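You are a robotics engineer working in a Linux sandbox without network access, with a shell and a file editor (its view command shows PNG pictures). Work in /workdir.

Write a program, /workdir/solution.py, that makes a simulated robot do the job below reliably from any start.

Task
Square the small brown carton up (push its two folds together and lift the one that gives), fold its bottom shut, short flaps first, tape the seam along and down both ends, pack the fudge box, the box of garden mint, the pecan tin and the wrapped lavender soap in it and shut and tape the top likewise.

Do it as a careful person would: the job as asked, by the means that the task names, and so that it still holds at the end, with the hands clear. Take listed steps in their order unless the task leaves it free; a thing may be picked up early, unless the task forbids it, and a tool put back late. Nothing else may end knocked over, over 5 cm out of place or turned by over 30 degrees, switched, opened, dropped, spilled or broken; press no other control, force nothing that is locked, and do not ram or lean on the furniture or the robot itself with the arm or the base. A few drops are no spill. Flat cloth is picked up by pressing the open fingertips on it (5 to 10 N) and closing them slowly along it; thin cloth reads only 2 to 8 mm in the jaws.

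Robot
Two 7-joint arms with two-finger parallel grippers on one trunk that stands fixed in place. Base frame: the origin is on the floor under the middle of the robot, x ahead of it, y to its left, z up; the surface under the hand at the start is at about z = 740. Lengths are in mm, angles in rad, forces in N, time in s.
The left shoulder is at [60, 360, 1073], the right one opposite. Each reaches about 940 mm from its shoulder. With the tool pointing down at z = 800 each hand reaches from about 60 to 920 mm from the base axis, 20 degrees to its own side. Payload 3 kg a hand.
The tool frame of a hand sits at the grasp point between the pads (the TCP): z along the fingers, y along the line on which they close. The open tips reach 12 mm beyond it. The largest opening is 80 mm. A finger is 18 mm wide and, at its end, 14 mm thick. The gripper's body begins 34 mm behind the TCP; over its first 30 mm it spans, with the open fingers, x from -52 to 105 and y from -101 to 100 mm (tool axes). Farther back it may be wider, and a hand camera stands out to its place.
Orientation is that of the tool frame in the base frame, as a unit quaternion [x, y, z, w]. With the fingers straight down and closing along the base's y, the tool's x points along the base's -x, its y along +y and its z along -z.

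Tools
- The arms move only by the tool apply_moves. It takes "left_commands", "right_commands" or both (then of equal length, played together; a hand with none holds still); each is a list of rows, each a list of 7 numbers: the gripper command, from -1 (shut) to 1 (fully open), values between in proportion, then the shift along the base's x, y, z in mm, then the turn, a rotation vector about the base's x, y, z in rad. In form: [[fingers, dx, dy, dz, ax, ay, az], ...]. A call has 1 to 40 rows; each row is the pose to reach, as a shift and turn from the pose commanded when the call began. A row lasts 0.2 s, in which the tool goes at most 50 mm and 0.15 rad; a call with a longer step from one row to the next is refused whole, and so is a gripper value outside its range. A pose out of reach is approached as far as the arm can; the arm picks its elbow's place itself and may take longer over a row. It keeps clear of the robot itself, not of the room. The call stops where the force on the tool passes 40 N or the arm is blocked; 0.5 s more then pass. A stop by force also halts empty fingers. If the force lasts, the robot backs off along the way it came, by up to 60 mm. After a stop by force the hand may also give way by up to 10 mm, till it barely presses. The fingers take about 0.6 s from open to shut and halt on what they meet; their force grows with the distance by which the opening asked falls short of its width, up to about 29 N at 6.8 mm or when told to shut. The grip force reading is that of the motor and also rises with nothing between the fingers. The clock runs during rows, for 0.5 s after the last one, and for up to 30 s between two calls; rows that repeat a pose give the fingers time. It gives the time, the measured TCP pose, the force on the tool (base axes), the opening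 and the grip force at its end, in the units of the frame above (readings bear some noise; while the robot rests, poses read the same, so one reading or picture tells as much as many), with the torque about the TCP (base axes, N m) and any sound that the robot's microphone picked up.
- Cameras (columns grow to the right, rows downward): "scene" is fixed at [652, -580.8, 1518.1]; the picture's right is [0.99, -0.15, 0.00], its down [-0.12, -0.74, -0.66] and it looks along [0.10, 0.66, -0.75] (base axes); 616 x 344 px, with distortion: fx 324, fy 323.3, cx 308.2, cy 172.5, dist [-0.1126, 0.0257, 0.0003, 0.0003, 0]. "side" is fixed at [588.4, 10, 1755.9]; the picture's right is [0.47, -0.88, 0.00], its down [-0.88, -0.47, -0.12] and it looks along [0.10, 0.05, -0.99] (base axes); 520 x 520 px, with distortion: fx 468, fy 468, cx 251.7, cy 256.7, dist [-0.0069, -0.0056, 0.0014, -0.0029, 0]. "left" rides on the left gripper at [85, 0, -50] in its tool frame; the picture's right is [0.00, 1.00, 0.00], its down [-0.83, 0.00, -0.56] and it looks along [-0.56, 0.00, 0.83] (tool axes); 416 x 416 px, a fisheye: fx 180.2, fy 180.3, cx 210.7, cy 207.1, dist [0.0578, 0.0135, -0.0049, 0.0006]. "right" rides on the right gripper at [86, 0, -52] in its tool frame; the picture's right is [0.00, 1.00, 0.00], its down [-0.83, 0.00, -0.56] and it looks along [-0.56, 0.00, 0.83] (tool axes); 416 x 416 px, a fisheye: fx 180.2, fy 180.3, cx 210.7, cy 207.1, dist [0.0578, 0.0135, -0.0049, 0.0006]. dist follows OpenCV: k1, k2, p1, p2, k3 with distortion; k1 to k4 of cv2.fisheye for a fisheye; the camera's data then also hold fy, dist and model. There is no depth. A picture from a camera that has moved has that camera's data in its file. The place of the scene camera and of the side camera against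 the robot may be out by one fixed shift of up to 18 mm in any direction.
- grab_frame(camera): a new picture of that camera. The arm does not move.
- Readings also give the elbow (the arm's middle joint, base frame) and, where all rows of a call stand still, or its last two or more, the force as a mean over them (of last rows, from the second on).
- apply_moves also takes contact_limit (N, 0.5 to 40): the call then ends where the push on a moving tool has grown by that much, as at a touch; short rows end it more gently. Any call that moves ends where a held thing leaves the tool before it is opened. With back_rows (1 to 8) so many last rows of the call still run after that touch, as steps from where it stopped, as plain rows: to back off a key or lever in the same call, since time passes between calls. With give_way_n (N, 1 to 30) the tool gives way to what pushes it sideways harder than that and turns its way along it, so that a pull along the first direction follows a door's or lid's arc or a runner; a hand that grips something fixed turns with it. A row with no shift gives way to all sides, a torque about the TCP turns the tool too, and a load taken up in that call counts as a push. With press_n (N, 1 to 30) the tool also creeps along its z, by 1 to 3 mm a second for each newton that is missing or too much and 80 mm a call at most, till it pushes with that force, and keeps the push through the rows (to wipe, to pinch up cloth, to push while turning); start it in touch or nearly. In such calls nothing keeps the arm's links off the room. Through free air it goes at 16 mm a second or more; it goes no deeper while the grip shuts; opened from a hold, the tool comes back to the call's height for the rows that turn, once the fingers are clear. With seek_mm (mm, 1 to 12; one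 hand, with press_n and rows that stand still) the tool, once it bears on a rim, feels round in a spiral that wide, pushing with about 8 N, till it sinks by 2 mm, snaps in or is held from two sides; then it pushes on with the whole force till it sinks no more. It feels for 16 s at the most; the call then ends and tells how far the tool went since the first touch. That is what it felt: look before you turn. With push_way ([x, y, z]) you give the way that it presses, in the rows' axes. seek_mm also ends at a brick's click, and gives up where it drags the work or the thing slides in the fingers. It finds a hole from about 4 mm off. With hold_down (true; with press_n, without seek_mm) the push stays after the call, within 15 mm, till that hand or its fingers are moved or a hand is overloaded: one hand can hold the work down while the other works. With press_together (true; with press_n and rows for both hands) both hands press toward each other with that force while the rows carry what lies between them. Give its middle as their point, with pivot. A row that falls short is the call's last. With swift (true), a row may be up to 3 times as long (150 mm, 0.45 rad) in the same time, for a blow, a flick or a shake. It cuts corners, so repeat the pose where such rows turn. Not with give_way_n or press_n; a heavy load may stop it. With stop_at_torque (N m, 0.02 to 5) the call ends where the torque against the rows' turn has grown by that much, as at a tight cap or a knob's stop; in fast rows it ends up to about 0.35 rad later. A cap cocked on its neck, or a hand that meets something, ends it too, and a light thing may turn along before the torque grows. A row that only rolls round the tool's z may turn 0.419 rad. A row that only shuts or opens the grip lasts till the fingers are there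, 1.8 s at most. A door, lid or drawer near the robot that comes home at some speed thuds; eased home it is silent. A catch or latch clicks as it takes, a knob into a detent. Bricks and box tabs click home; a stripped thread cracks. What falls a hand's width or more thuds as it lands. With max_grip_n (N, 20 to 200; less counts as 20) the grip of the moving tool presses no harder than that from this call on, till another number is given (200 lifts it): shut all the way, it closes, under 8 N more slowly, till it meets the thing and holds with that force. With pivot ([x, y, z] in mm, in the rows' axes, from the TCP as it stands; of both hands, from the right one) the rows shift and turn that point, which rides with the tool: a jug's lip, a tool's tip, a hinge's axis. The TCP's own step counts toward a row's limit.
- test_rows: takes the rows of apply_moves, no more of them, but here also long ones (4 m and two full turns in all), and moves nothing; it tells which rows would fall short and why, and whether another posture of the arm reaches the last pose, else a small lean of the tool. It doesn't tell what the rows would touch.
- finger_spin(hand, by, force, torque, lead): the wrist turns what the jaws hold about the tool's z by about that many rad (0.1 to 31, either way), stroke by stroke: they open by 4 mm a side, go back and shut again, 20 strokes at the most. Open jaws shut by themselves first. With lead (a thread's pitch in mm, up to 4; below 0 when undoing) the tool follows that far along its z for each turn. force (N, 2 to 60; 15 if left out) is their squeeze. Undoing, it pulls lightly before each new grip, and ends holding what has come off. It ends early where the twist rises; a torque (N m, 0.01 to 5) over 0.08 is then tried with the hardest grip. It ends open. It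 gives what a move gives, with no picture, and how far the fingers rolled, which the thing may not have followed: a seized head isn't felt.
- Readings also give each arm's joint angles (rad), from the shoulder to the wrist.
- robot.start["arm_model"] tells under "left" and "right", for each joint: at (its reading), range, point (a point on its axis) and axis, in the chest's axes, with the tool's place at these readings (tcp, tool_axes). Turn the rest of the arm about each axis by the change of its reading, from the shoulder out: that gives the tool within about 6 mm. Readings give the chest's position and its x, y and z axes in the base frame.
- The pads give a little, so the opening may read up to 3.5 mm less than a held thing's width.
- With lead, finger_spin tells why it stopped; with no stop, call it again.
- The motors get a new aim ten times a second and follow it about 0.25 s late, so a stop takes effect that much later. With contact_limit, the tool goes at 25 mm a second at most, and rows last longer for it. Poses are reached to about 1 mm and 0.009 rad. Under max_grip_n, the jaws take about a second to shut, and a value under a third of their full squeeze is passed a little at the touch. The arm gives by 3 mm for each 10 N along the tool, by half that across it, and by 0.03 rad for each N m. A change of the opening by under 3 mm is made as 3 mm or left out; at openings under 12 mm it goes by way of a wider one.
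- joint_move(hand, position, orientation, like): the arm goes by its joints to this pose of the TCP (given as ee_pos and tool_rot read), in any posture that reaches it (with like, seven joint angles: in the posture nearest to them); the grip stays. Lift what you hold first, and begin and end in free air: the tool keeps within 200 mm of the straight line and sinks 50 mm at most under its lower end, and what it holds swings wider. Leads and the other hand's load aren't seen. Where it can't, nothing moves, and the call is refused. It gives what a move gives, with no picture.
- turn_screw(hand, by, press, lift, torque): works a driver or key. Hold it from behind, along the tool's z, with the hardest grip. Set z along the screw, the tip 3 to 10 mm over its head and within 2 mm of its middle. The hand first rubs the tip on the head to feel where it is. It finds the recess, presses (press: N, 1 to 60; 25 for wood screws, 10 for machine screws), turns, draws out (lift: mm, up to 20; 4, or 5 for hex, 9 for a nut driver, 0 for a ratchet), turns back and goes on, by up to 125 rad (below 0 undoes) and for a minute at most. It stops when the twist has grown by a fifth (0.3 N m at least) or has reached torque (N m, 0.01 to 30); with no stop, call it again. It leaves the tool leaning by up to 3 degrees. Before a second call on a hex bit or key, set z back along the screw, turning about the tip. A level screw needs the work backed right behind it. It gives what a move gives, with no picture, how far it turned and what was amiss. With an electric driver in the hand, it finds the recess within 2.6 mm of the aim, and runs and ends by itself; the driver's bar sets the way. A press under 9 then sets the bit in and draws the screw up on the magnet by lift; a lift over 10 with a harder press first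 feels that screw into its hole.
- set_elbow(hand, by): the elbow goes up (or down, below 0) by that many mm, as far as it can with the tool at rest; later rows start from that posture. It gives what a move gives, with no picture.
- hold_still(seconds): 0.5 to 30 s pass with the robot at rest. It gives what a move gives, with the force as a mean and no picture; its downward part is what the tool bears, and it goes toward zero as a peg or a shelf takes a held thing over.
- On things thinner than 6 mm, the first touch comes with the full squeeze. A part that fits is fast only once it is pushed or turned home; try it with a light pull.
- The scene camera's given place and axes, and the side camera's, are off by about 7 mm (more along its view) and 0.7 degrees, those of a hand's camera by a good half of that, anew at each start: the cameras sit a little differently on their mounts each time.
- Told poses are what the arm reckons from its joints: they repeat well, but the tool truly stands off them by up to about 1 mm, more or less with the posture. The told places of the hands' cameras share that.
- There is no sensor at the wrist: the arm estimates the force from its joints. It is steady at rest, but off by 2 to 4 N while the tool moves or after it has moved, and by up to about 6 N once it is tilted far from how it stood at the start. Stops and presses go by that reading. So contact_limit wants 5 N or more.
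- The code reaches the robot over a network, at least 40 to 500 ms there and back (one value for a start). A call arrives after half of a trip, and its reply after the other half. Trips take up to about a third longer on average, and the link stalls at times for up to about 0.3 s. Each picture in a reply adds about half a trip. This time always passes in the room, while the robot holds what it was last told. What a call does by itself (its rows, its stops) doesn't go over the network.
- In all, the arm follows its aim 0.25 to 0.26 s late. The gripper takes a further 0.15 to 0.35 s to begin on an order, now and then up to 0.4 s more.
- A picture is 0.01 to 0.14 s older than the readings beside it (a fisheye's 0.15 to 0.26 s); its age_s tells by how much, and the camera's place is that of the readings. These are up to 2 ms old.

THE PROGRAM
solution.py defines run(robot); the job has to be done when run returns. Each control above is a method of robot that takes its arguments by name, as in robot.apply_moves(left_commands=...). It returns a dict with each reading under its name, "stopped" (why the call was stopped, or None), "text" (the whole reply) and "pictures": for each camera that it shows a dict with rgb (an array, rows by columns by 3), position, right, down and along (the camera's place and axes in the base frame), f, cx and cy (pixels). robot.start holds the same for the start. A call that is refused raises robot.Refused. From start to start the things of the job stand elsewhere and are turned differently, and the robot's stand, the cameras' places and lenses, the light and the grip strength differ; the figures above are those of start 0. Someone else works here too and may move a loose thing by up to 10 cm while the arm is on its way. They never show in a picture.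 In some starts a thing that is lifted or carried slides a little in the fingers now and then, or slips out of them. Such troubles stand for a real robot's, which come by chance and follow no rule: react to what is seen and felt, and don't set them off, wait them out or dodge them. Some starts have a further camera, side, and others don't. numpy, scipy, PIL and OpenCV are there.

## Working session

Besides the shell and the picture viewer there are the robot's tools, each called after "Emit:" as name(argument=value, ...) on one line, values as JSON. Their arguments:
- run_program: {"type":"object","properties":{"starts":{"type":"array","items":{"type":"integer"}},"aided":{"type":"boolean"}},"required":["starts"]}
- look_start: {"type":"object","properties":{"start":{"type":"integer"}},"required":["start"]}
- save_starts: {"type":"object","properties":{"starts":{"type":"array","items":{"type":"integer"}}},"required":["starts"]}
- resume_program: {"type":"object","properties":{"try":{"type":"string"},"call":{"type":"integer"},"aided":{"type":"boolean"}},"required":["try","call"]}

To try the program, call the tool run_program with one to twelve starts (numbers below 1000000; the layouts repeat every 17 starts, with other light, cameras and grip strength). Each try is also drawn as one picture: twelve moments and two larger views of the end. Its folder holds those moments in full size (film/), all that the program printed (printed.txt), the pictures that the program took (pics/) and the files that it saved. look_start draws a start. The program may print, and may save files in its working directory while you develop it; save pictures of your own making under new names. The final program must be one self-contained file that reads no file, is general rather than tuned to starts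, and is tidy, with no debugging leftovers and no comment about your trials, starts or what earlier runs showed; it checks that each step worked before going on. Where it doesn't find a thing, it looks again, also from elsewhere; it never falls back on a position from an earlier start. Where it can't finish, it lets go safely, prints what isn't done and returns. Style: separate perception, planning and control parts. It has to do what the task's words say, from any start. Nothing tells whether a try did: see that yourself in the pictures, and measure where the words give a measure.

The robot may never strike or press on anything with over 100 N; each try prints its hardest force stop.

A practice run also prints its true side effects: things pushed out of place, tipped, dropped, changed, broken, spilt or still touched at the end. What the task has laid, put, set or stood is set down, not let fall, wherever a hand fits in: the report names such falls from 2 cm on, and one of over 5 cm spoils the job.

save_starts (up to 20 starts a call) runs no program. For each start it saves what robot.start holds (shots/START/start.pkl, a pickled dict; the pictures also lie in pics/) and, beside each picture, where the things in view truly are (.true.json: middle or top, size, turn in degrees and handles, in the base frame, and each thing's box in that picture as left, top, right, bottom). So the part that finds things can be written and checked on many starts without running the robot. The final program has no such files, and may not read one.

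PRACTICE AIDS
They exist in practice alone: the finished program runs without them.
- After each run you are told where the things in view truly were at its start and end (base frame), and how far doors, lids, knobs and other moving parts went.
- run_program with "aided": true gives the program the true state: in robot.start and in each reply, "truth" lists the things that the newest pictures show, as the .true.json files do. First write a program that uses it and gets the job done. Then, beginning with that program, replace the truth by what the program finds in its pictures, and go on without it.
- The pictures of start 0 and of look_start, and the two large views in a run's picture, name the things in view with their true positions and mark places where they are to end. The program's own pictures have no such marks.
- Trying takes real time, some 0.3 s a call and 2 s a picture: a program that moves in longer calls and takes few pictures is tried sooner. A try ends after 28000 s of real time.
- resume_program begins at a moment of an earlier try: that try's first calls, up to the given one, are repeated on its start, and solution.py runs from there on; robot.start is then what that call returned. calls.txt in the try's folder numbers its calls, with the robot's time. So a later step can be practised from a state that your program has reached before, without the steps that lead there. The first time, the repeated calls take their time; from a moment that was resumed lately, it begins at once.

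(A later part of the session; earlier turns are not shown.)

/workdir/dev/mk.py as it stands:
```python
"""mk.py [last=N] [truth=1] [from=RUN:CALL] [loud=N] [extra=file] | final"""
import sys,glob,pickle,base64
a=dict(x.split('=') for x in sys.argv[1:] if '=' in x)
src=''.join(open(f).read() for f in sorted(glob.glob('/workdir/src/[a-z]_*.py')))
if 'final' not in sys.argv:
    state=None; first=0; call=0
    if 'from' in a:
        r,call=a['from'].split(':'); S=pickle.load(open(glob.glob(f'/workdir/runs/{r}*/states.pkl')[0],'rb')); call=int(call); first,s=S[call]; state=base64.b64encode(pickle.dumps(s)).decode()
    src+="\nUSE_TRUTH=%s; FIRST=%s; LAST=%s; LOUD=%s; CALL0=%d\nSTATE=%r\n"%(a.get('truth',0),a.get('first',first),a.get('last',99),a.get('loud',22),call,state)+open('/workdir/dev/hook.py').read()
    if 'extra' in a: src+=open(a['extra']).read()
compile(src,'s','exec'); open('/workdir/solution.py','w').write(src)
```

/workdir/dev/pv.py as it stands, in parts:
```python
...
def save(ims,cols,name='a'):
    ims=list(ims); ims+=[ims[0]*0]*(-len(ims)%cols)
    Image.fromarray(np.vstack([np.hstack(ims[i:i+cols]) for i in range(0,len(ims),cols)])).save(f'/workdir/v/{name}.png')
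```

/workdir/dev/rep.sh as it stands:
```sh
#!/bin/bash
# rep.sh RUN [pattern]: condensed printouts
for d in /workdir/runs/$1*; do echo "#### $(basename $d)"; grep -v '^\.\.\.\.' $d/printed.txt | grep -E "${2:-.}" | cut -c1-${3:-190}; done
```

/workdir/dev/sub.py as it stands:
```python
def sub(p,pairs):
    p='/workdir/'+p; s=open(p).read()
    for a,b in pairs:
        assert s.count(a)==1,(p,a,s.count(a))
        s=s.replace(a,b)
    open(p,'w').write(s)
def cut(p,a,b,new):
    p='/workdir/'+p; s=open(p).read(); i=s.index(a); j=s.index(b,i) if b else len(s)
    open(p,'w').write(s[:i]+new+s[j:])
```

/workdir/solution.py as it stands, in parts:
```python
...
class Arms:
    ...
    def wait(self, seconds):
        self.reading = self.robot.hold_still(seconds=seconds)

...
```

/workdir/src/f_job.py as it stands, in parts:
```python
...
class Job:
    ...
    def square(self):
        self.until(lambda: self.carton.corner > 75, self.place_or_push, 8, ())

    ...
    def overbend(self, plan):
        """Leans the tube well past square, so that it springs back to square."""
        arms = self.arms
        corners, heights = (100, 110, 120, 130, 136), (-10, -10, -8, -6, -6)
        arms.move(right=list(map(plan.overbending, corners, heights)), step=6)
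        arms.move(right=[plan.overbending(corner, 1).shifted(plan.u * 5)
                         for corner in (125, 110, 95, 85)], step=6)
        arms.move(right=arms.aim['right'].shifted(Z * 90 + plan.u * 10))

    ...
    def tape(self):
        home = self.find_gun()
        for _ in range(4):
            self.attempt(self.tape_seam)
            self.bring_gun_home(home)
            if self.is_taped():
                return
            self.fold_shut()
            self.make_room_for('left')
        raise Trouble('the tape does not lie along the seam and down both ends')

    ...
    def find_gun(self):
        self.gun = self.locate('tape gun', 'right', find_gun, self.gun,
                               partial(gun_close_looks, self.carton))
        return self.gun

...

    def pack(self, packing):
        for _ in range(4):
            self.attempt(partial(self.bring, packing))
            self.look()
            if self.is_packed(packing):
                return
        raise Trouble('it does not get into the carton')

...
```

```bash
cd /workdir; dev/rep.sh 105 'look|F\[' 150
```

```text
#### 105_start73
  edge 456.0 ying(650,-68,-60) c2 F[0, 0, 0, 0] [ 2.  -2.2  1.9 -0.1 -0.4  0.2] [ 0.1  0.  -2.5  0.3 -0.2  0.6]
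  look #19 t34 ying(651,-61,-89) c2 F[0, 0, 0, 0] a0.93 | true ying(652,-60,-88) c2 F[0, 0, 0, 0] 0.4s
    #24 break_creases:1703 F[-3 26  4][ -1 -26   2] w0.0,0.0 
    #30 open_tube:1721 F[ 2 -1 -1][-5 -4 17] w0.0,73.4 
    #31 open_tube:1721 F[ 2 -1 -1][-4 -4 17] w0.0,73.4 
    #32 open_tube:1722 F[ 1 -2 -1][-4 -4 17] w0.0,73.4 
    #33 open_tube:1725 F[ 0 -1 -1][-3 -5 16] w0.0,73.4 
    #34 overbend:2261 F[ 0 -1  0][-4 -5 15] w0.0,70.2 
  look #40 t110 ying(653,-67,-89) c92 F[0, 1, 0, 0] a0.86 | true ying(653,-66,-89) c92 F[0, 0, 0, 0] 0.4s
  look #52 t140 laps(623,-97,-90) c83 F[-1, 1, 2, 2] a0.79 | true laps(623,-98,-90) c82 F[0, 0, 0, 0] 1.9s
  look #60 t173 laps(622,-98,-90) c88 F[96, 96, -2, 0] a0.77 | true laps(623,-98,-89) c87 F[98, 98, -1, -1] 0.8s
  look #70 t195 laps(618,-80,-20) c87 F[96, 96, -1, 0] a0.83 | true laps(619,-80,-20) c87 F[90, 90, -1, 0] 0.5s
  look #77 t217 laps(619,-82,-20) c86 F[96, 96, 53, 50] a0.77 | true laps(619,-82,-20) c87 F[90, 90, 50, 50] 0.5s
#### 105_start77
  edge 504.0 ying(668,-122,-103) c2 F[0, 0, 0, 0] [-0.5  2.4 -0.7  0.1 -0.1  0.1] [ 1.3 -0.8 -4.1  0.1  0.5  0.3]
  look #19 t29 ying(651,-130,-95) c2 F[0, -1, 0, 0] a0.96 | true ying(653,-129,-94) c2 F[0, 0, 0, 0] 0.4s
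    #24 break_creases:1703 F[ 2 25  4][ -2 -25   4] w0.0,0.0 
    #30 open_tube:1721 F[ 3 -2 -1][-5 -4 17] w0.0,71.6 
    #31 open_tube:1721 F[ 2 -2  0][-5 -3 17] w0.0,71.6 
    #32 open_tube:1722 F[ 2 -1  0][-5 -4 17] w0.0,71.6 
    #33 open_tube:1725 F[ 3 -1 -2][-4 -3 16] w0.0,71.6 
    #34 overbend:2261 F[ 3 -1 -1][-5 -6 16] w0.0,70.5 
  look #40 t99 ying(654,-137,-95) c89 F[0, 1, -1, 0] a0.74 | true ying(654,-136,-95) c90 F[0, 0, 0, 0] 0.4s
  look #53 t128 laps(630,-102,-90) c82 F[-1, 3, 1, 2] a0.75 | true laps(631,-102,-90) c82 F[0, 0, 0, 0] 1.9s
  look #61 t159 laps(628,-101,-89) c88 F[96, 94, -1, 0] a0.75 | true laps(631,-101,-89) c87 F[98, 97, -2, -2] 0.8s
  look #71 t179 laps(628,-110,-20) c87 F[96, 94, -1, -2] a0.74 | true laps(630,-110,-20) c87 F[90, 90, -1, 0] 0.5s
  look #78 t198 laps(630,-108,-21) c87 F[96, 94, 50, 47] a0.73 | true laps(631,-109,-20) c87 F[90, 90, 50, 50] 0.6s
```

```bash
cd /workdir/dev; cat > p.py <<'E'
from sub import *
sub('src/f_job.py',[
('"""Leans the tube well past square, so that it springs back to square."""','"""Holds the tube well past square for a while, so that it springs back to square."""'),
("""corners, heights)), step=6)
""","""corners, heights)), step=6)
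        arms.wait(12)
"""),
("""        home = self.find_gun()
        for _ in range(4):""","""        home = self.find_gun()
        for _ in range(6):"""),
("""    def pack(self, packing):
        for _ in range(4):""","""    def pack(self, packing):
        for _ in range(6):"""),
])
E
python p.py; cd ..; awk 'length>100' src/*.py; python dev/mk.py final; md5sum solution.py; mkdir -p bak/final2; cp src/*.py solution.py bak/final2/
```

```text
06287fa675b79c11f4a9451b8f00d889  solution.py
```

Emit:
run_program(starts=[78,79,80,81,82,83,84,85,86,87])

```text
start 78: the program ran to its end; ended at 787 s after 352 calls; force stops 0; side effects: none; picture: runs/106_start78/film.png
truly, at the start (base frame, mm): small brown carton middle [616.0, -111.0, 742.0], turned -98.0 degrees; fudge box middle [689.0, 176.0, 760.0], turned 115.0 degrees; small brown carton inside top [572.0, -105.0, 818.0], turned -98.0 degrees; box of garden mint middle [599.0, 133.0, 764.0], turned 115.0 degrees; pecan tin middle [648.0, 263.0, 763.0], turned 115.0 degrees; wrapped lavender soap middle [562.0, 223.0, 757.0], turned 115.0 degrees; small brown carton back bottom flap middle [508.0, -247.0, 751.0], turned to 0.0 degrees (shut 90.0, open 0.0); small brown carton front bottom flap middle [528.0, -99.0, 742.0], turned to 0.0 degrees (shut 90.0, open 0.0); small brown carton left bottom flap middle [536.0, -70.0, 748.0], turned to 0.0 degrees (shut 90.0, open 0.0); lid middle [650.0, 560.0, 1010.0], turned 90.0 degrees; small brown carton back wall middle [596.0, -259.0, 751.0], turned to 178.0 degrees (shut 90.0, open 0.0); small brown carton right bottom flap middle [508.0, -278.0, 744.0], turned to -0.0 degrees (shut 90.0, open 0.0); small brown carton left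 wall middle [620.0, -81.0, 748.0], turned to 2.0 degrees (shut 90.0, open 0.0); wooden gift tray middle [625.0, 195.0, 745.0], turned 115.0 degrees; small brown carton right wall middle [592.0, -289.0, 744.0], turned to 2.0 degrees (shut 90.0, open 0.0); water bottle middle [650.0, 560.0, 906.0], turned 90.0 degrees
truly, at the end (base frame, mm): small brown carton middle [600.0, -208.0, 792.0], turned 160.0 degrees; fudge box middle [613.0, -162.0, 759.0], turned 69.0 degrees; small brown carton inside top [626.0, -136.0, 748.0], turned 160.0 degrees; box of garden mint middle [640.0, -93.0, 767.0], turned -21.0 degrees; pecan tin middle [639.0, -95.0, 806.0], turned 179.0 degrees; wrapped lavender soap middle [613.0, -163.0, 788.0], turned 159.0 degrees; small brown carton left top flap middle [688.0, -160.0, 839.0], turned to 90.0 degrees (shut 90.0, open 0.0); small brown carton right top flap middle [560.0, -110.0, 839.0], turned to 90.2 degrees (shut 90.0, open 0.0); small brown carton front top flap middle [613.0, -172.0, 843.0], turned to 90.3 degrees (shut 90.0, open 0.0); small brown carton back top flap middle [634.0, -97.0, 843.0], turned to 90.3 degrees (shut 90.0, open 0.0); small brown carton left wall middle [724.0, -171.0, 792.0], turned to 87.6 degrees (shut 90.0, open 0.0); small brown carton right wall middle [523.0, -98.0, 792.0], turned to 87.6 degrees (shut 90.0, open 0.0); small brown carton back wall middle [647.0, -62.0, 792.0], turned to 92.4 degrees (shut 90.0, open 0.0); small brown carton left bottom flap middle [688.0, -160.0, 745.0], turned to 89.7 degrees (shut 90.0, open 0.0); small brown carton front bottom flap middle [613.0, -172.0, 742.0], turned to 90.0 degrees (shut 90.0, open 0.0); small brown carton back bottom flap middle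 [634.0, -97.0, 742.0], turned to 90.0 degrees (shut 90.0, open 0.0)
truly, parts that move: small brown carton back bottom flap turns from 90 (shut) to 0 (open) degrees: 0 at the start, -1.5 to 90.3 on the way, 90 at the end; small brown carton front bottom flap turns from 90 (shut) to 0 (open) degrees: 0 at the start, -1.5 to 90.3 on the way, 90 at the end; small brown carton left bottom flap turns from 90 (shut) to 0 (open) degrees: 0 at the start, 0 to 148.9 on the way, 89.7 at the end; small brown carton back wall turns from 90 (shut) to 0 (open) degrees: 178 at the start, 45 to 178 on the way, 92.4 at the end; small brown carton right bottom flap turns from 90 (shut) to 0 (open) degrees: -0 at the start, -0 to 149 on the way, 89.7 at the end; small brown carton left wall turns from 90 (shut) to 0 (open) degrees: 2 at the start, 2 to 135 on the way, 87.6 at the end; small brown carton right wall turns from 90 (shut) to 0 (open) degrees: 2 at the start, 2 to 135 on the way, 87.6 at the end; small brown carton back top flap turns from 90 (shut) to 0 (open) degrees: 0 at the start, -122.3 to 90.3 on the way, 90.3 at the end
The carton is packed and taped.

start 79: the program ran to its end; ended at 773 s after 354 calls; force stops 0; side effects: none; picture: runs/106_start79/film.png
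truly, at the start (base frame, mm): small brown carton middle [706.0, -170.0, 742.0], turned -70.0 degrees; fudge box middle [727.0, 101.0, 760.0], turned 79.0 degrees; small brown carton inside top [664.0, -185.0, 818.0], turned -70.0 degrees; box of garden mint middle [629.0, 119.0, 764.0], turned 79.0 degrees; pecan tin middle [745.0, 196.0, 763.0], turned 79.0 degrees; wrapped lavender soap middle [652.0, 214.0, 757.0], turned 79.0 degrees; small brown carton left bottom flap middle [616.0, -170.0, 748.0], turned to 0.0 degrees (shut 90.0, open 0.0); small brown carton front bottom flap middle [622.0, -200.0, 742.0], turned to 0.0 degrees (shut 90.0, open 0.0); small brown carton back bottom flap middle [673.0, -341.0, 751.0], turned to 0.0 degrees (shut 90.0, open 0.0); lid middle [700.0, 510.0, 1010.0], turned 90.0 degrees; small brown carton right bottom flap middle [686.0, -368.0, 744.0], turned to -0.0 degrees (shut 90.0, open 0.0); small brown carton left wall middle [696.0, -142.0, 748.0], turned to 2.0 degrees (shut 90.0, open 0.0); wooden gift tray middle [686.0, 154.0, 745.0], turned 79.0 degrees; small brown carton back wall middle [756.0, -311.0, 751.0], turned to 178.0 degrees (shut 90.0, open 0.0); water bottle middle [700.0, 510.0, 906.0], turned 90.0 degrees; small brown carton left top flap middle [776.0, -113.0, 748.0], turned to 0.0 degrees (shut 90.0, open 0.0)
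truly, at the end (base frame, mm): small brown carton middle [607.0, -218.0, 792.0], turned 159.0 degrees; fudge box middle [620.0, -175.0, 759.0], turned 69.0 degrees; small brown carton inside top [634.0, -146.0, 748.0], turned 159.0 degrees; box of garden mint middle [643.0, -110.0, 767.0], turned 160.0 degrees; pecan tin middle [645.0, -107.0, 806.0], turned 148.0 degrees; wrapped lavender soap middle [617.0, -177.0, 788.0], turned 159.0 degrees; small brown carton left top flap middle [695.0, -171.0, 839.0], turned to 90.1 degrees (shut 90.0, open 0.0); small brown carton right top flap middle [567.0, -120.0, 839.0], turned to 90.7 degrees (shut 90.0, open 0.0); small brown carton front top flap middle [620.0, -182.0, 843.0], turned to 90.3 degrees (shut 90.0, open 0.0); small brown carton left wall middle [731.0, -183.0, 792.0], turned to 87.6 degrees (shut 90.0, open 0.0); small brown carton back top flap middle [642.0, -108.0, 843.0], turned to 90.3 degrees (shut 90.0, open 0.0); small brown carton right wall middle [531.0, -107.0, 792.0], turned to 87.6 degrees (shut 90.0, open 0.0); small brown carton back wall middle [656.0, -72.0, 792.0], turned to 92.4 degrees (shut 90.0, open 0.0); small brown carton left bottom flap middle [695.0, -171.0, 745.0], turned to 89.7 degrees (shut 90.0, open 0.0); small brown carton front bottom flap middle [620.0, -182.0, 742.0], turned to 90.0 degrees (shut 90.0, open 0.0); small brown carton back bottom flap middle [642.0, -108.0, 742.0], turned to 90.0 degrees (shut 90.0, open 0.0)
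truly, parts that move: small brown carton left bottom flap turns from 90 (shut) to 0 (open) degrees: 0 at the start, 0 to 150 on the way, 89.7 at the end; small brown carton front bottom flap turns from 90 (shut) to 0 (open) degrees: 0 at the start, 0 to 90.3 on the way, 90 at the end; small brown carton back bottom flap turns from 90 (shut) to 0 (open) degrees: 0 at the start, 0 to 90.3 on the way, 90 at the end; small brown carton right bottom flap turns from 90 (shut) to 0 (open) degrees: -0 at the start, -0.1 to 148.8 on the way, 89.7 at the end; small brown carton left wall turns from 90 (shut) to 0 (open) degrees: 2 at the start, 2 to 135 on the way, 87.6 at the end; small brown carton back wall turns from 90 (shut) to 0 (open) degrees: 178 at the start, 45 to 178 on the way, 92.4 at the end; small brown carton left top flap turns from 90 (shut) to 0 (open) degrees: 0 at the start, 0 to 148.7 on the way, 90.1 at the end; small brown carton front top flap turns from 90 (shut) to 0 (open) degrees: 0 at the start, -123.5 to 90.3 on the way, 90.3 at the end
The carton is packed and taped.

start 80: the program ran to its end; ended at 833 s after 382 calls; force stops 0; side effects: none; picture: runs/106_start80/film.png
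truly, at the start (base frame, mm): small brown carton middle [733.0, -117.0, 742.0], turned -74.0 degrees; fudge box middle [725.0, 216.0, 760.0], turned -117.0 degrees; small brown carton inside top [690.0, -130.0, 818.0], turned -74.0 degrees; box of garden mint middle [814.0, 170.0, 764.0], turned -117.0 degrees; pecan tin middle [681.0, 130.0, 763.0], turned -117.0 degrees; wrapped lavender soap middle [765.0, 86.0, 757.0], turned -117.0 degrees; small brown carton back bottom flap middle [688.0, -286.0, 751.0], turned to 0.0 degrees (shut 90.0, open 0.0); small brown carton back wall middle [774.0, -262.0, 751.0], turned to 178.0 degrees (shut 90.0, open 0.0); small brown carton front bottom flap middle [647.0, -142.0, 742.0], turned to 0.0 degrees (shut 90.0, open 0.0); small brown carton left bottom flap middle [643.0, -112.0, 748.0], turned to 0.0 degrees (shut 90.0, open 0.0); small brown carton left wall middle [725.0, -88.0, 748.0], turned to 2.0 degrees (shut 90.0, open 0.0); small brown carton back top flap middle [859.0, -237.0, 751.0], turned to 0.0 degrees (shut 90.0, open 0.0); wooden gift tray middle [749.0, 153.0, 745.0], turned -117.0 degrees; small brown carton front top flap middle [818.0, -93.0, 742.0], turned to 0.0 degrees (shut 90.0, open 0.0); small brown carton left top flap middle [806.0, -65.0, 748.0], turned to 0.0 degrees (shut 90.0, open 0.0); fish oil capsule middle [520.0, 513.0, 810.0], turned 2.0 degrees
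truly, at the end (base frame, mm): small brown carton middle [668.0, -233.0, 792.0], turned 160.0 degrees; fudge box middle [682.0, -188.0, 759.0], turned -110.0 degrees; small brown carton inside top [694.0, -161.0, 748.0], turned 160.0 degrees; box of garden mint middle [706.0, -119.0, 767.0], turned -20.0 degrees; pecan tin middle [706.0, -119.0, 806.0], turned -42.0 degrees; wrapped lavender soap middle [683.0, -187.0, 788.0], turned -19.0 degrees; small brown carton left top flap middle [756.0, -184.0, 839.0], turned to 90.1 degrees (shut 90.0, open 0.0); small brown carton front top flap middle [681.0, -197.0, 843.0], turned to 90.3 degrees (shut 90.0, open 0.0); small brown carton left wall middle [792.0, -195.0, 792.0], turned to 87.9 degrees (shut 90.0, open 0.0); small brown carton right top flap middle [627.0, -136.0, 839.0], turned to 90.5 degrees (shut 90.0, open 0.0); small brown carton back top flap middle [702.0, -123.0, 843.0], turned to 90.3 degrees (shut 90.0, open 0.0); small brown carton left bottom flap middle [756.0, -184.0, 745.0], turned to 89.7 degrees (shut 90.0, open 0.0); small brown carton right wall middle [591.0, -124.0, 792.0], turned to 87.9 degrees (shut 90.0, open 0.0); small brown carton back wall middle [715.0, -87.0, 792.0], turned to 92.1 degrees (shut 90.0, open 0.0); small brown carton front bottom flap middle [681.0, -197.0, 742.0], turned to 90.0 degrees (shut 90.0, open 0.0); small brown carton back bottom flap middle [702.0, -123.0, 742.0], turned to 90.0 degrees (shut 90.0, open 0.0)
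truly, parts that move: small brown carton back bottom flap turns from 90 (shut) to 0 (open) degrees: 0 at the start, -0.1 to 90.3 on the way, 90 at the end; small brown carton back wall turns from 90 (shut) to 0 (open) degrees: 178 at the start, 45 to 178 on the way, 92.1 at the end; small brown carton front bottom flap turns from 90 (shut) to 0 (open) degrees: 0 at the start, 0 to 90.2 on the way, 90 at the end; small brown carton left bottom flap turns from 90 (shut) to 0 (open) degrees: 0 at the start, 0 to 151.2 on the way, 89.7 at the end; small brown carton left wall turns from 90 (shut) to 0 (open) degrees: 2 at the start, 2 to 135 on the way, 87.9 at the end; small brown carton back top flap turns from 90 (shut) to 0 (open) degrees: 0 at the start, -122 to 90.3 on the way, 90.3 at the end; small brown carton front top flap turns from 90 (shut) to 0 (open) degrees: 0 at the start, -122.2 to 90.3 on the way, 90.3 at the end; small brown carton left top flap turns from 90 (shut) to 0 (open) degrees: 0 at the start, -0.3 to 148.8 on the way, 90.1 at the end
The carton is packed and taped.

start 81: the program ran to its end; ended at 864 s after 352 calls; force stops 0; side effects: none; picture: runs/106_start81/film.png
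truly, at the start (base frame, mm): fudge box middle [572.0, 120.0, 760.0], turned -10.0 degrees; small brown carton inside top [700.0, -105.0, 818.0], turned -118.0 degrees; box of garden mint middle [590.0, 218.0, 764.0], turned -10.0 degrees; pecan tin middle [667.0, 102.0, 763.0], turned -10.0 degrees; wrapped lavender soap middle [684.0, 196.0, 757.0], turned -10.0 degrees; wooden gift tray middle [625.0, 161.0, 745.0], turned -10.0 degrees; small brown carton back bottom flap middle [591.0, -217.0, 751.0], turned to 0.0 degrees (shut 90.0, open 0.0); small brown carton right bottom flap middle [580.0, -246.0, 744.0], turned to -0.0 degrees (shut 90.0, open 0.0); small brown carton back wall middle [670.0, -259.0, 751.0], turned to 178.0 degrees (shut 90.0, open 0.0); small brown carton right wall middle [655.0, -285.0, 744.0], turned to 2.0 degrees (shut 90.0, open 0.0); fish oil capsule middle [420.0, 513.0, 810.0], turned 2.0 degrees; water bottle middle [700.0, 510.0, 906.0], turned 90.0 degrees; pill dish middle [420.0, 530.0, 810.0], turned 0.0 degrees; fish oil capsule middle [420.0, 533.0, 810.0], turned 2.0 degrees; small brown carton right top flap middle [731.0, -325.0, 744.0], turned to -0.0 degrees (shut 90.0, open 0.0); small brown carton back top flap middle [748.0, -300.0, 751.0], turned to 0.0 degrees (shut 90.0, open 0.0)
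truly, at the end (base frame, mm): small brown carton middle [607.0, -218.0, 792.0], turned 160.0 degrees; fudge box middle [621.0, -172.0, 759.0], turned 70.0 degrees; small brown carton inside top [634.0, -146.0, 748.0], turned 160.0 degrees; box of garden mint middle [645.0, -107.0, 767.0], turned -21.0 degrees; pecan tin middle [646.0, -105.0, 806.0], turned 67.0 degrees; wrapped lavender soap middle [620.0, -173.0, 788.0], turned -21.0 degrees; small brown carton left top flap middle [695.0, -170.0, 839.0], turned to 90.0 degrees (shut 90.0, open 0.0); small brown carton right top flap middle [567.0, -120.0, 839.0], turned to 90.0 degrees (shut 90.0, open 0.0); small brown carton front top flap middle [620.0, -182.0, 843.0], turned to 90.2 degrees (shut 90.0, open 0.0); small brown carton back top flap middle [642.0, -108.0, 843.0], turned to 90.3 degrees (shut 90.0, open 0.0); small brown carton left wall middle [732.0, -182.0, 792.0], turned to 88.0 degrees (shut 90.0, open 0.0); small brown carton right wall middle [531.0, -107.0, 792.0], turned to 88.0 degrees (shut 90.0, open 0.0); small brown carton back wall middle [656.0, -72.0, 792.0], turned to 92.0 degrees (shut 90.0, open 0.0); small brown carton left bottom flap middle [695.0, -170.0, 745.0], turned to 89.7 degrees (shut 90.0, open 0.0); small brown carton front bottom flap middle [620.0, -182.0, 742.0], turned to 90.0 degrees (shut 90.0, open 0.0); small brown carton back bottom flap middle [642.0, -108.0, 742.0], turned to 90.0 degrees (shut 90.0, open 0.0)
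truly, parts that move: small brown carton back bottom flap turns from 90 (shut) to 0 (open) degrees: 0 at the start, 0 to 90.3 on the way, 90 at the end; small brown carton right bottom flap turns from 90 (shut) to 0 (open) degrees: -0 at the start, -0 to 148.4 on the way, 89.7 at the end; small brown carton back wall turns from 90 (shut) to 0 (open) degrees: 178 at the start, 45 to 178 on the way, 92 at the end; small brown carton right wall turns from 90 (shut) to 0 (open) degrees: 2 at the start, 2 to 135 on the way, 88 at the end; small brown carton right top flap turns from 90 (shut) to 0 (open) degrees: -0 at the start, -0.2 to 148.8 on the way, 90 at the end; small brown carton back top flap turns from 90 (shut) to 0 (open) degrees: 0 at the start, -122.3 to 90.3 on the way, 90.3 at the end; small brown carton left bottom flap turns from 90 (shut) to 0 (open) degrees: 0 at the start, 0 to 151 on the way, 89.7 at the end; small brown carton front bottom flap turns from 90 (shut) to 0 (open) degrees: 0 at the start, 0 to 90.2 on the way, 90 at the end
The carton is packed and taped.

start 82: the program ran to its end; ended at 808 s after 352 calls; force stops 0; side effects: none; picture: runs/106_start82/film.png
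truly, at the start (base frame, mm): fudge box middle [535.0, 125.0, 760.0], turned 6.0 degrees; small brown carton inside top [604.0, -61.0, 818.0], turned -99.0 degrees; box of garden mint middle [524.0, 225.0, 764.0], turned 6.0 degrees; pecan tin middle [632.0, 136.0, 763.0], turned 6.0 degrees; wrapped lavender soap middle [621.0, 230.0, 757.0], turned 6.0 degrees; small brown carton back bottom flap middle [538.0, -203.0, 751.0], turned to 0.0 degrees (shut 90.0, open 0.0); small brown carton front bottom flap middle [561.0, -55.0, 742.0], turned to 0.0 degrees (shut 90.0, open 0.0); small brown carton back wall middle [626.0, -216.0, 751.0], turned to 178.0 degrees (shut 90.0, open 0.0); small brown carton left bottom flap middle [569.0, -25.0, 748.0], turned to 0.0 degrees (shut 90.0, open 0.0); small brown carton left wall middle [653.0, -39.0, 748.0], turned to 2.0 degrees (shut 90.0, open 0.0); lid middle [650.0, 560.0, 1010.0], turned 90.0 degrees; small brown carton back top flap middle [713.0, -230.0, 751.0], turned to 0.0 degrees (shut 90.0, open 0.0); wooden gift tray middle [575.0, 180.0, 745.0], turned 6.0 degrees; small brown carton front top flap middle [736.0, -82.0, 742.0], turned to 0.0 degrees (shut 90.0, open 0.0); small brown carton left top flap middle [737.0, -52.0, 748.0], turned to 0.0 degrees (shut 90.0, open 0.0); water bottle middle [650.0, 560.0, 906.0], turned 90.0 degrees
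truly, at the end (base frame, mm): small brown carton middle [598.0, -197.0, 792.0], turned 159.0 degrees; fudge box middle [612.0, -151.0, 759.0], turned 69.0 degrees; small brown carton inside top [625.0, -126.0, 748.0], turned 159.0 degrees; box of garden mint middle [635.0, -86.0, 767.0], turned -21.0 degrees; pecan tin middle [635.0, -87.0, 806.0], turned 81.0 degrees; wrapped lavender soap middle [609.0, -154.0, 788.0], turned -20.0 degrees; small brown carton left top flap middle [686.0, -151.0, 839.0], turned to 90.0 degrees (shut 90.0, open 0.0); small brown carton right top flap middle [559.0, -98.0, 839.0], turned to 90.1 degrees (shut 90.0, open 0.0); small brown carton front top flap middle [611.0, -162.0, 843.0], turned to 90.3 degrees (shut 90.0, open 0.0); small brown carton left wall middle [722.0, -163.0, 792.0], turned to 87.5 degrees (shut 90.0, open 0.0); small brown carton back top flap middle [634.0, -88.0, 843.0], turned to 90.3 degrees (shut 90.0, open 0.0); small brown carton right wall middle [523.0, -86.0, 792.0], turned to 87.5 degrees (shut 90.0, open 0.0); small brown carton back wall middle [647.0, -52.0, 792.0], turned to 92.5 degrees (shut 90.0, open 0.0); small brown carton left bottom flap middle [686.0, -151.0, 745.0], turned to 89.7 degrees (shut 90.0, open 0.0); small brown carton front bottom flap middle [611.0, -162.0, 742.0], turned to 90.0 degrees (shut 90.0, open 0.0); small brown carton back bottom flap middle [634.0, -88.0, 742.0], turned to 90.0 degrees (shut 90.0, open 0.0)
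truly, parts that move: small brown carton back bottom flap turns from 90 (shut) to 0 (open) degrees: 0 at the start, -1.5 to 90.3 on the way, 90 at the end; small brown carton front bottom flap turns from 90 (shut) to 0 (open) degrees: 0 at the start, -1.5 to 90.3 on the way, 90 at the end; small brown carton back wall turns from 90 (shut) to 0 (open) degrees: 178 at the start, 45 to 178 on the way, 92.5 at the end; small brown carton left bottom flap turns from 90 (shut) to 0 (open) degrees: 0 at the start, 0 to 149.3 on the way, 89.7 at the end; small brown carton left wall turns from 90 (shut) to 0 (open) degrees: 2 at the start, 2 to 135 on the way, 87.5 at the end; small brown carton back top flap turns from 90 (shut) to 0 (open) degrees: 0 at the start, -121.2 to 90.3 on the way, 90.3 at the end; small brown carton front top flap turns from 90 (shut) to 0 (open) degrees: 0 at the start, -123.1 to 90.3 on the way, 90.3 at the end; small brown carton left top flap turns from 90 (shut) to 0 (open) degrees: 0 at the start, 0 to 149 on the way, 90 at the end
The carton is packed and taped.

start 83: the program ran to its end; ended at 820 s after 354 calls; force stops 0; side effects: none; picture: runs/106_start83/film.png
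truly, at the start (base frame, mm): small brown carton middle [586.0, -53.0, 742.0], turned -67.0 degrees; fudge box middle [616.0, 178.0, 760.0], turned 23.0 degrees; small brown carton inside top [545.0, -70.0, 818.0], turned -67.0 degrees; box of garden mint middle [577.0, 270.0, 764.0], turned 23.0 degrees; pecan tin middle [705.0, 216.0, 763.0], turned 23.0 degrees; wrapped lavender soap middle [668.0, 304.0, 757.0], turned 23.0 degrees; small brown carton back bottom flap middle [563.0, -226.0, 751.0], turned to 0.0 degrees (shut 90.0, open 0.0); small brown carton front bottom flap middle [504.0, -88.0, 742.0], turned to 0.0 degrees (shut 90.0, open 0.0); small brown carton left bottom flap middle [496.0, -58.0, 748.0], turned to 0.0 degrees (shut 90.0, open 0.0); small brown carton back wall middle [645.0, -191.0, 751.0], turned to 178.0 degrees (shut 90.0, open 0.0); small brown carton left wall middle [574.0, -25.0, 748.0], turned to 2.0 degrees (shut 90.0, open 0.0); wooden gift tray middle [638.0, 242.0, 745.0], turned 23.0 degrees; small brown carton back top flap middle [727.0, -156.0, 751.0], turned to 0.0 degrees (shut 90.0, open 0.0); small brown carton front top flap middle [668.0, -18.0, 742.0], turned to 0.0 degrees (shut 90.0, open 0.0); small brown carton left top flap middle [652.0, 8.0, 748.0], turned to 0.0 degrees (shut 90.0, open 0.0); lid middle [650.0, 610.0, 1010.0], turned 90.0 degrees
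truly, at the end (base frame, mm): small brown carton middle [599.0, -183.0, 792.0], turned 159.0 degrees; small brown carton inside top [626.0, -111.0, 748.0], turned 159.0 degrees; box of garden mint middle [640.0, -72.0, 767.0], turned -21.0 degrees; pecan tin middle [639.0, -73.0, 806.0], turned 89.0 degrees; wrapped lavender soap middle [613.0, -138.0, 788.0], turned -21.0 degrees; small brown carton left top flap middle [687.0, -136.0, 839.0], turned to 90.2 degrees (shut 90.0, open 0.0); small brown carton right top flap middle [560.0, -85.0, 839.0], turned to 90.0 degrees (shut 90.0, open 0.0); small brown carton front top flap middle [613.0, -147.0, 843.0], turned to 90.3 degrees (shut 90.0, open 0.0); small brown carton left wall middle [723.0, -148.0, 792.0], turned to 87.6 degrees (shut 90.0, open 0.0); small brown carton back top flap middle [634.0, -73.0, 843.0], turned to 90.3 degrees (shut 90.0, open 0.0); small brown carton right wall middle [523.0, -72.0, 792.0], turned to 87.6 degrees (shut 90.0, open 0.0); small brown carton back wall middle [648.0, -37.0, 792.0], turned to 92.4 degrees (shut 90.0, open 0.0); small brown carton left bottom flap middle [687.0, -136.0, 745.0], turned to 89.7 degrees (shut 90.0, open 0.0); small brown carton front bottom flap middle [613.0, -147.0, 742.0], turned to 90.0 degrees (shut 90.0, open 0.0); blue tape gun middle [693.0, -414.0, 769.0], turned -1.0 degrees; small brown carton back bottom flap middle [634.0, -73.0, 742.0], turned to 90.0 degrees (shut 90.0, open 0.0)
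truly, parts that move: small brown carton back bottom flap turns from 90 (shut) to 0 (open) degrees: 0 at the start, -1.4 to 90.3 on the way, 90 at the end; small brown carton front bottom flap turns from 90 (shut) to 0 (open) degrees: 0 at the start, -1.5 to 90.3 on the way, 90 at the end; small brown carton left bottom flap turns from 90 (shut) to 0 (open) degrees: 0 at the start, 0 to 148.8 on the way, 89.7 at the end; small brown carton back wall turns from 90 (shut) to 0 (open) degrees: 178 at the start, 45 to 178 on the way, 92.4 at the end; small brown carton left wall turns from 90 (shut) to 0 (open) degrees: 2 at the start, 2 to 135 on the way, 87.6 at the end; small brown carton back top flap turns from 90 (shut) to 0 (open) degrees: 0 at the start, -121.8 to 90.3 on the way, 90.3 at the end; small brown carton front top flap turns from 90 (shut) to 0 (open) degrees: 0 at the start, -122.3 to 90.3 on the way, 90.3 at the end; small brown carton left top flap turns from 90 (shut) to 0 (open) degrees: 0 at the start, -0.2 to 149.2 on the way, 90.2 at the end
The carton is packed and taped.

start 84: the program ran to its end; ended at 815 s after 360 calls; force stops 0; side effects: none; picture: runs/106_start84/film.png
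truly, at the start (base frame, mm): small brown carton middle [607.0, -87.0, 742.0], turned -6.0 degrees; fudge box middle [634.0, 135.0, 760.0], turned 46.0 degrees; small brown carton inside top [602.0, -131.0, 818.0], turned -6.0 degrees; box of garden mint middle [562.0, 204.0, 764.0], turned 46.0 degrees; pecan tin middle [701.0, 205.0, 763.0], turned 46.0 degrees; wrapped lavender soap middle [633.0, 271.0, 757.0], turned 46.0 degrees; lid middle [650.0, 560.0, 1010.0], turned 90.0 degrees; wooden gift tray middle [629.0, 202.0, 745.0], turned 46.0 degrees; small brown carton left bottom flap middle [568.0, -168.0, 748.0], turned to 0.0 degrees (shut 90.0, open 0.0); water bottle middle [650.0, 560.0, 906.0], turned 90.0 degrees; small brown carton front bottom flap middle [597.0, -175.0, 742.0], turned to 0.0 degrees (shut 90.0, open 0.0); small brown carton left wall middle [577.0, -84.0, 748.0], turned to 2.0 degrees (shut 90.0, open 0.0); small brown carton back bottom flap middle [746.0, -191.0, 751.0], turned to 0.0 degrees (shut 90.0, open 0.0); small brown carton left top flap middle [586.0, 1.0, 748.0], turned to 0.0 degrees (shut 90.0, open 0.0); blue tape gun middle [664.0, -464.0, 769.0], turned -4.0 degrees; small brown carton front top flap middle [616.0, 2.0, 742.0], turned to 0.0 degrees (shut 90.0, open 0.0)
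truly, at the end (base frame, mm): small brown carton middle [598.0, -207.0, 792.0], turned 160.0 degrees; fudge box middle [611.0, -165.0, 759.0], turned 70.0 degrees; small brown carton inside top [625.0, -135.0, 748.0], turned 160.0 degrees; box of garden mint middle [636.0, -97.0, 767.0], turned -20.0 degrees; pecan tin middle [636.0, -98.0, 806.0], turned 115.0 degrees; wrapped lavender soap middle [611.0, -163.0, 788.0], turned -20.0 degrees; small brown carton left top flap middle [686.0, -159.0, 839.0], turned to 90.0 degrees (shut 90.0, open 0.0); small brown carton right top flap middle [558.0, -109.0, 839.0], turned to 90.0 degrees (shut 90.0, open 0.0); small brown carton front top flap middle [611.0, -171.0, 843.0], turned to 90.3 degrees (shut 90.0, open 0.0); small brown carton back top flap middle [633.0, -97.0, 843.0], turned to 90.3 degrees (shut 90.0, open 0.0); small brown carton left wall middle [722.0, -171.0, 792.0], turned to 87.8 degrees (shut 90.0, open 0.0); small brown carton right wall middle [522.0, -97.0, 792.0], turned to 87.8 degrees (shut 90.0, open 0.0); small brown carton back wall middle [646.0, -61.0, 792.0], turned to 92.2 degrees (shut 90.0, open 0.0); small brown carton left bottom flap middle [686.0, -159.0, 745.0], turned to 89.7 degrees (shut 90.0, open 0.0); small brown carton front bottom flap middle [611.0, -171.0, 742.0], turned to 90.0 degrees (shut 90.0, open 0.0); small brown carton back bottom flap middle [633.0, -97.0, 742.0], turned to 90.0 degrees (shut 90.0, open 0.0)
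truly, parts that move: small brown carton left bottom flap turns from 90 (shut) to 0 (open) degrees: 0 at the start, 0 to 150.5 on the way, 89.7 at the end; small brown carton front bottom flap turns from 90 (shut) to 0 (open) degrees: 0 at the start, -1.4 to 90.3 on the way, 90 at the end; small brown carton left wall turns from 90 (shut) to 0 (open) degrees: 2 at the start, 2 to 135 on the way, 87.8 at the end; small brown carton back bottom flap turns from 90 (shut) to 0 (open) degrees: 0 at the start, -1.4 to 90.3 on the way, 90 at the end; small brown carton left top flap turns from 90 (shut) to 0 (open) degrees: 0 at the start, -0.2 to 148.8 on the way, 90 at the end; small brown carton front top flap turns from 90 (shut) to 0 (open) degrees: 0 at the start, -122.8 to 90.3 on the way, 90.3 at the end; small brown carton back top flap turns from 90 (shut) to 0 (open) degrees: 0 at the start, -122.2 to 90.3 on the way, 90.3 at the end; small brown carton back wall turns from 90 (shut) to 0 (open) degrees: 178 at the start, 45 to 178 on the way, 92.2 at the end
The carton is packed and taped.

start 85: the program ran to its end; ended at 822 s after 369 calls; force stops 0; side effects: none; picture: runs/106_start85/film.png
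truly, at the start (base frame, mm): small brown carton middle [736.0, -52.0, 742.0], turned -93.0 degrees; fudge box middle [739.0, 313.0, 760.0], turned 180.0 degrees; small brown carton inside top [691.0, -50.0, 818.0], turned -93.0 degrees; box of garden mint middle [738.0, 213.0, 764.0], turned 180.0 degrees; pecan tin middle [642.0, 313.0, 763.0], turned 180.0 degrees; wrapped lavender soap middle [641.0, 218.0, 757.0], turned 180.0 degrees; small brown carton back bottom flap middle [640.0, -197.0, 751.0], turned to 0.0 degrees (shut 90.0, open 0.0); small brown carton front bottom flap middle [647.0, -48.0, 742.0], turned to 0.0 degrees (shut 90.0, open 0.0); small brown carton left bottom flap middle [652.0, -18.0, 748.0], turned to 0.0 degrees (shut 90.0, open 0.0); small brown carton back wall middle [729.0, -202.0, 751.0], turned to 178.0 degrees (shut 90.0, open 0.0); small brown carton left wall middle [737.0, -22.0, 748.0], turned to 2.0 degrees (shut 90.0, open 0.0); wooden gift tray middle [693.0, 263.0, 745.0], turned 180.0 degrees; small brown carton back top flap middle [818.0, -206.0, 751.0], turned to 0.0 degrees (shut 90.0, open 0.0); small brown carton front top flap middle [824.0, -56.0, 742.0], turned to 0.0 degrees (shut 90.0, open 0.0); small brown carton left top flap middle [822.0, -26.0, 748.0], turned to 0.0 degrees (shut 90.0, open 0.0)
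truly, at the end (base frame, mm): small brown carton middle [661.0, -183.0, 792.0], turned 160.0 degrees; fudge box middle [675.0, -138.0, 759.0], turned -111.0 degrees; small brown carton inside top [688.0, -111.0, 748.0], turned 160.0 degrees; box of garden mint middle [699.0, -72.0, 767.0], turned 159.0 degrees; pecan tin middle [699.0, -72.0, 806.0], turned -121.0 degrees; wrapped lavender soap middle [674.0, -139.0, 788.0], turned 159.0 degrees; small brown carton left top flap middle [749.0, -135.0, 839.0], turned to 90.0 degrees (shut 90.0, open 0.0); small brown carton front top flap middle [674.0, -148.0, 843.0], turned to 90.3 degrees (shut 90.0, open 0.0); small brown carton left wall middle [785.0, -147.0, 792.0], turned to 87.7 degrees (shut 90.0, open 0.0); small brown carton right top flap middle [621.0, -85.0, 839.0], turned to 90.0 degrees (shut 90.0, open 0.0); small brown carton back top flap middle [695.0, -73.0, 843.0], turned to 90.3 degrees (shut 90.0, open 0.0); small brown carton right wall middle [584.0, -74.0, 792.0], turned to 87.7 degrees (shut 90.0, open 0.0); small brown carton left bottom flap middle [749.0, -135.0, 745.0], turned to 89.7 degrees (shut 90.0, open 0.0); small brown carton back wall middle [708.0, -37.0, 792.0], turned to 92.3 degrees (shut 90.0, open 0.0); small brown carton front bottom flap middle [674.0, -148.0, 742.0], turned to 90.0 degrees (shut 90.0, open 0.0); small brown carton back bottom flap middle [695.0, -73.0, 742.0], turned to 90.0 degrees (shut 90.0, open 0.0)
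truly, parts that move: small brown carton back bottom flap turns from 90 (shut) to 0 (open) degrees: 0 at the start, -1.5 to 90.3 on the way, 90 at the end; small brown carton front bottom flap turns from 90 (shut) to 0 (open) degrees: 0 at the start, -1.5 to 90.3 on the way, 90 at the end; small brown carton left bottom flap turns from 90 (shut) to 0 (open) degrees: 0 at the start, 0 to 151.7 on the way, 89.7 at the end; small brown carton back wall turns from 90 (shut) to 0 (open) degrees: 178 at the start, 45 to 178 on the way, 92.3 at the end; small brown carton left wall turns from 90 (shut) to 0 (open) degrees: 2 at the start, 2 to 135 on the way, 87.7 at the end; small brown carton back top flap turns from 90 (shut) to 0 (open) degrees: 0 at the start, -122.6 to 90.3 on the way, 90.3 at the end; small brown carton front top flap turns from 90 (shut) to 0 (open) degrees: 0 at the start, -121.3 to 90.3 on the way, 90.3 at the end; small brown carton left top flap turns from 90 (shut) to 0 (open) degrees: 0 at the start, -0.2 to 148.8 on the way, 90 at the end
Starting the step anew: stopped in row 28 (right hand): the held thing left the tool; the commanded pose is now the measured one.
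The carton is packed and taped.

start 86: the program ran to its end; ended at 785 s after 368 calls; force stops 0; side effects: none; picture: runs/106_start86/film.png
truly, at the start (base frame, mm): small brown carton middle [771.0, -168.0, 742.0], turned -99.0 degrees; fudge box middle [731.0, 179.0, 760.0], turned -87.0 degrees; small brown carton inside top [727.0, -161.0, 818.0], turned -99.0 degrees; box of garden mint middle [831.0, 184.0, 764.0], turned -87.0 degrees; pecan tin middle [736.0, 82.0, 763.0], turned -87.0 degrees; wrapped lavender soap middle [831.0, 87.0, 757.0], turned -87.0 degrees; lid middle [750.0, 510.0, 1010.0], turned 90.0 degrees; water bottle middle [750.0, 510.0, 906.0], turned 90.0 degrees; wooden gift tray middle [783.0, 137.0, 745.0], turned -87.0 degrees; small brown carton back bottom flap middle [660.0, -302.0, 751.0], turned to 0.0 degrees (shut 90.0, open 0.0); small brown carton front bottom flap middle [683.0, -154.0, 742.0], turned to 0.0 degrees (shut 90.0, open 0.0); small brown carton left bottom flap middle [692.0, -125.0, 748.0], turned to 0.0 degrees (shut 90.0, open 0.0); fish oil capsule middle [470.0, 513.0, 810.0], turned 2.0 degrees; small brown carton back wall middle [748.0, -316.0, 751.0], turned to 178.0 degrees (shut 90.0, open 0.0); pill dish middle [470.0, 530.0, 810.0], turned 0.0 degrees; fish oil capsule middle [470.0, 533.0, 810.0], turned 2.0 degrees
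truly, at the end (base frame, mm): small brown carton middle [665.0, -242.0, 792.0], turned 161.0 degrees; fudge box middle [677.0, -197.0, 759.0], turned -111.0 degrees; small brown carton inside top [690.0, -169.0, 748.0], turned 161.0 degrees; box of garden mint middle [700.0, -129.0, 767.0], turned -20.0 degrees; pecan tin middle [700.0, -129.0, 806.0], turned -10.0 degrees; wrapped lavender soap middle [675.0, -198.0, 788.0], turned -20.0 degrees; small brown carton left top flap middle [752.0, -192.0, 839.0], turned to 90.0 degrees (shut 90.0, open 0.0); small brown carton front top flap middle [678.0, -206.0, 843.0], turned to 90.3 degrees (shut 90.0, open 0.0); small brown carton left wall middle [788.0, -203.0, 792.0], turned to 87.5 degrees (shut 90.0, open 0.0); small brown carton right top flap middle [623.0, -144.0, 839.0], turned to 90.4 degrees (shut 90.0, open 0.0); small brown carton back top flap middle [697.0, -131.0, 843.0], turned to 90.3 degrees (shut 90.0, open 0.0); small brown carton right wall middle [587.0, -133.0, 792.0], turned to 87.5 degrees (shut 90.0, open 0.0); small brown carton left bottom flap middle [752.0, -192.0, 745.0], turned to 89.7 degrees (shut 90.0, open 0.0); small brown carton back wall middle [710.0, -95.0, 792.0], turned to 92.5 degrees (shut 90.0, open 0.0); small brown carton front bottom flap middle [678.0, -206.0, 742.0], turned to 90.0 degrees (shut 90.0, open 0.0); small brown carton back bottom flap middle [697.0, -131.0, 742.0], turned to 90.0 degrees (shut 90.0, open 0.0)
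truly, parts that move: small brown carton back bottom flap turns from 90 (shut) to 0 (open) degrees: 0 at the start, -0.1 to 90.3 on the way, 90 at the end; small brown carton front bottom flap turns from 90 (shut) to 0 (open) degrees: 0 at the start, 0 to 90.3 on the way, 90 at the end; small brown carton left bottom flap turns from 90 (shut) to 0 (open) degrees: 0 at the start, 0 to 152.4 on the way, 89.7 at the end; small brown carton back wall turns from 90 (shut) to 0 (open) degrees: 178 at the start, 45 to 178 on the way, 92.5 at the end; small brown carton back top flap turns from 90 (shut) to 0 (open) degrees: 0 at the start, -122.8 to 90.3 on the way, 90.3 at the end; small brown carton left wall turns from 90 (shut) to 0 (open) degrees: 2 at the start, 2 to 135 on the way, 87.5 at the end; small brown carton left top flap turns from 90 (shut) to 0 (open) degrees: 0 at the start, -0.2 to 148.9 on the way, 90 at the end; small brown carton front top flap turns from 90 (shut) to 0 (open) degrees: 0 at the start, -122.8 to 90.3 on the way, 90.3 at the end
The carton is packed and taped.

start 87: the program ran to its end; ended at 797 s after 352 calls; force stops 0; side effects: none; picture: runs/106_start87/film.png
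truly, at the start (base frame, mm): small brown carton middle [640.0, -72.0, 742.0], turned -86.0 degrees; fudge box middle [624.0, 131.0, 760.0], turned 70.0 degrees; small brown carton inside top [595.0, -75.0, 818.0], turned -86.0 degrees; box of garden mint middle [530.0, 165.0, 764.0], turned 70.0 degrees; pecan tin middle [657.0, 222.0, 763.0], turned 70.0 degrees; wrapped lavender soap middle [567.0, 254.0, 757.0], turned 70.0 degrees; small brown carton back bottom flap middle [561.0, -227.0, 751.0], turned to 0.0 degrees (shut 90.0, open 0.0); small brown carton front bottom flap middle [551.0, -78.0, 742.0], turned to 0.0 degrees (shut 90.0, open 0.0); small brown carton left bottom flap middle [553.0, -47.0, 748.0], turned to 0.0 degrees (shut 90.0, open 0.0); wooden gift tray middle [592.0, 190.0, 745.0], turned 70.0 degrees; small brown carton back wall middle [650.0, -221.0, 751.0], turned to 178.0 degrees (shut 90.0, open 0.0); small brown carton left wall middle [638.0, -42.0, 748.0], turned to 2.0 degrees (shut 90.0, open 0.0); lid middle [650.0, 560.0, 1010.0], turned 90.0 degrees; small brown carton back top flap middle [738.0, -215.0, 751.0], turned to 0.0 degrees (shut 90.0, open 0.0); small brown carton left top flap middle [722.0, -36.0, 748.0], turned to 0.0 degrees (shut 90.0, open 0.0); small brown carton front top flap middle [728.0, -66.0, 742.0], turned to 0.0 degrees (shut 90.0, open 0.0)
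truly, at the end (base frame, mm): small brown carton middle [597.0, -209.0, 792.0], turned 159.0 degrees; fudge box middle [612.0, -165.0, 759.0], turned 69.0 degrees; small brown carton inside top [624.0, -137.0, 748.0], turned 159.0 degrees; box of garden mint middle [637.0, -98.0, 767.0], turned 159.0 degrees; pecan tin middle [640.0, -95.0, 806.0], turned 137.0 degrees; wrapped lavender soap middle [613.0, -164.0, 788.0], turned 159.0 degrees; small brown carton left top flap middle [685.0, -161.0, 839.0], turned to 90.4 degrees (shut 90.0, open 0.0); small brown carton right top flap middle [558.0, -110.0, 839.0], turned to 90.0 degrees (shut 90.0, open 0.0); small brown carton front top flap middle [610.0, -173.0, 843.0], turned to 90.3 degrees (shut 90.0, open 0.0); small brown carton back top flap middle [632.0, -99.0, 843.0], turned to 90.3 degrees (shut 90.0, open 0.0); small brown carton left wall middle [721.0, -173.0, 792.0], turned to 87.8 degrees (shut 90.0, open 0.0); small brown carton right wall middle [521.0, -98.0, 792.0], turned to 87.8 degrees (shut 90.0, open 0.0); small brown carton back wall middle [646.0, -63.0, 792.0], turned to 92.2 degrees (shut 90.0, open 0.0); small brown carton left bottom flap middle [685.0, -161.0, 745.0], turned to 89.7 degrees (shut 90.0, open 0.0); small brown carton front bottom flap middle [610.0, -173.0, 742.0], turned to 90.0 degrees (shut 90.0, open 0.0); small brown carton back bottom flap middle [632.0, -99.0, 742.0], turned to 90.0 degrees (shut 90.0, open 0.0)
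truly, parts that move: small brown carton back bottom flap turns from 90 (shut) to 0 (open) degrees: 0 at the start, -1.4 to 90.3 on the way, 90 at the end; small brown carton front bottom flap turns from 90 (shut) to 0 (open) degrees: 0 at the start, -1.5 to 90.3 on the way, 90 at the end; small brown carton left bottom flap turns from 90 (shut) to 0 (open) degrees: 0 at the start, 0 to 149.6 on the way, 89.7 at the end; small brown carton back wall turns from 90 (shut) to 0 (open) degrees: 178 at the start, 45 to 178 on the way, 92.2 at the end; small brown carton left wall turns from 90 (shut) to 0 (open) degrees: 2 at the start, 2 to 135 on the way, 87.8 at the end; small brown carton back top flap turns from 90 (shut) to 0 (open) degrees: 0 at the start, -122.1 to 90.3 on the way, 90.3 at the end; small brown carton left top flap turns from 90 (shut) to 0 (open) degrees: 0 at the start, -0.2 to 149.5 on the way, 90.4 at the end; small brown carton front top flap turns from 90 (shut) to 0 (open) degrees: 0 at the start, -123.9 to 90.3 on the way, 90.3 at the end
The carton is packed and taped.
```

```bash
cd /workdir; md5sum solution.py; ls runs/106_start83/film; cat > dev/ends.py <<'E'
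import sys,glob,os,json
from PIL import Image,ImageDraw
import numpy as np
sys.path.insert(0,'/workdir/bak/final2')
def pics(r): return sorted((int(os.path.basename(f).split('_')[0]),f) for f in glob.glob(r+'/pics/*.png'))
rows=[]
for r in sorted(glob.glob(f'/workdir/runs/{sys.argv[1]}_*')):
    P=pics(r); last=[f for n,f in P[-2:]]
    im=Image.new('RGB',(500,250))
    for k,f in enumerate(last): im.paste(Image.open(f).convert('RGB').crop((83,50,333,300)),(250*k,0))
    ImageDraw.Draw(im).text((4,4),r.split('_')[-1],fill='yellow'); rows.append(im)
W=Image.new('RGB',(1500,250*((len(rows)+2)//3)))
for k,im in enumerate(rows): W.paste(im,(500*(k%3),250*(k//3)))
W.save('/workdir/v/a.png')
E
python dev/ends.py 106
```

```text
06287fa675b79c11f4a9451b8f00d889  solution.py
00_0s.png
01_27s.png
02_66s.png
03_97s.png
04_148s.png
05_189s.png
06_265s.png
07_337s.png
08_470s.png
09_584s.png
10_774s.png
11_820s.png
```

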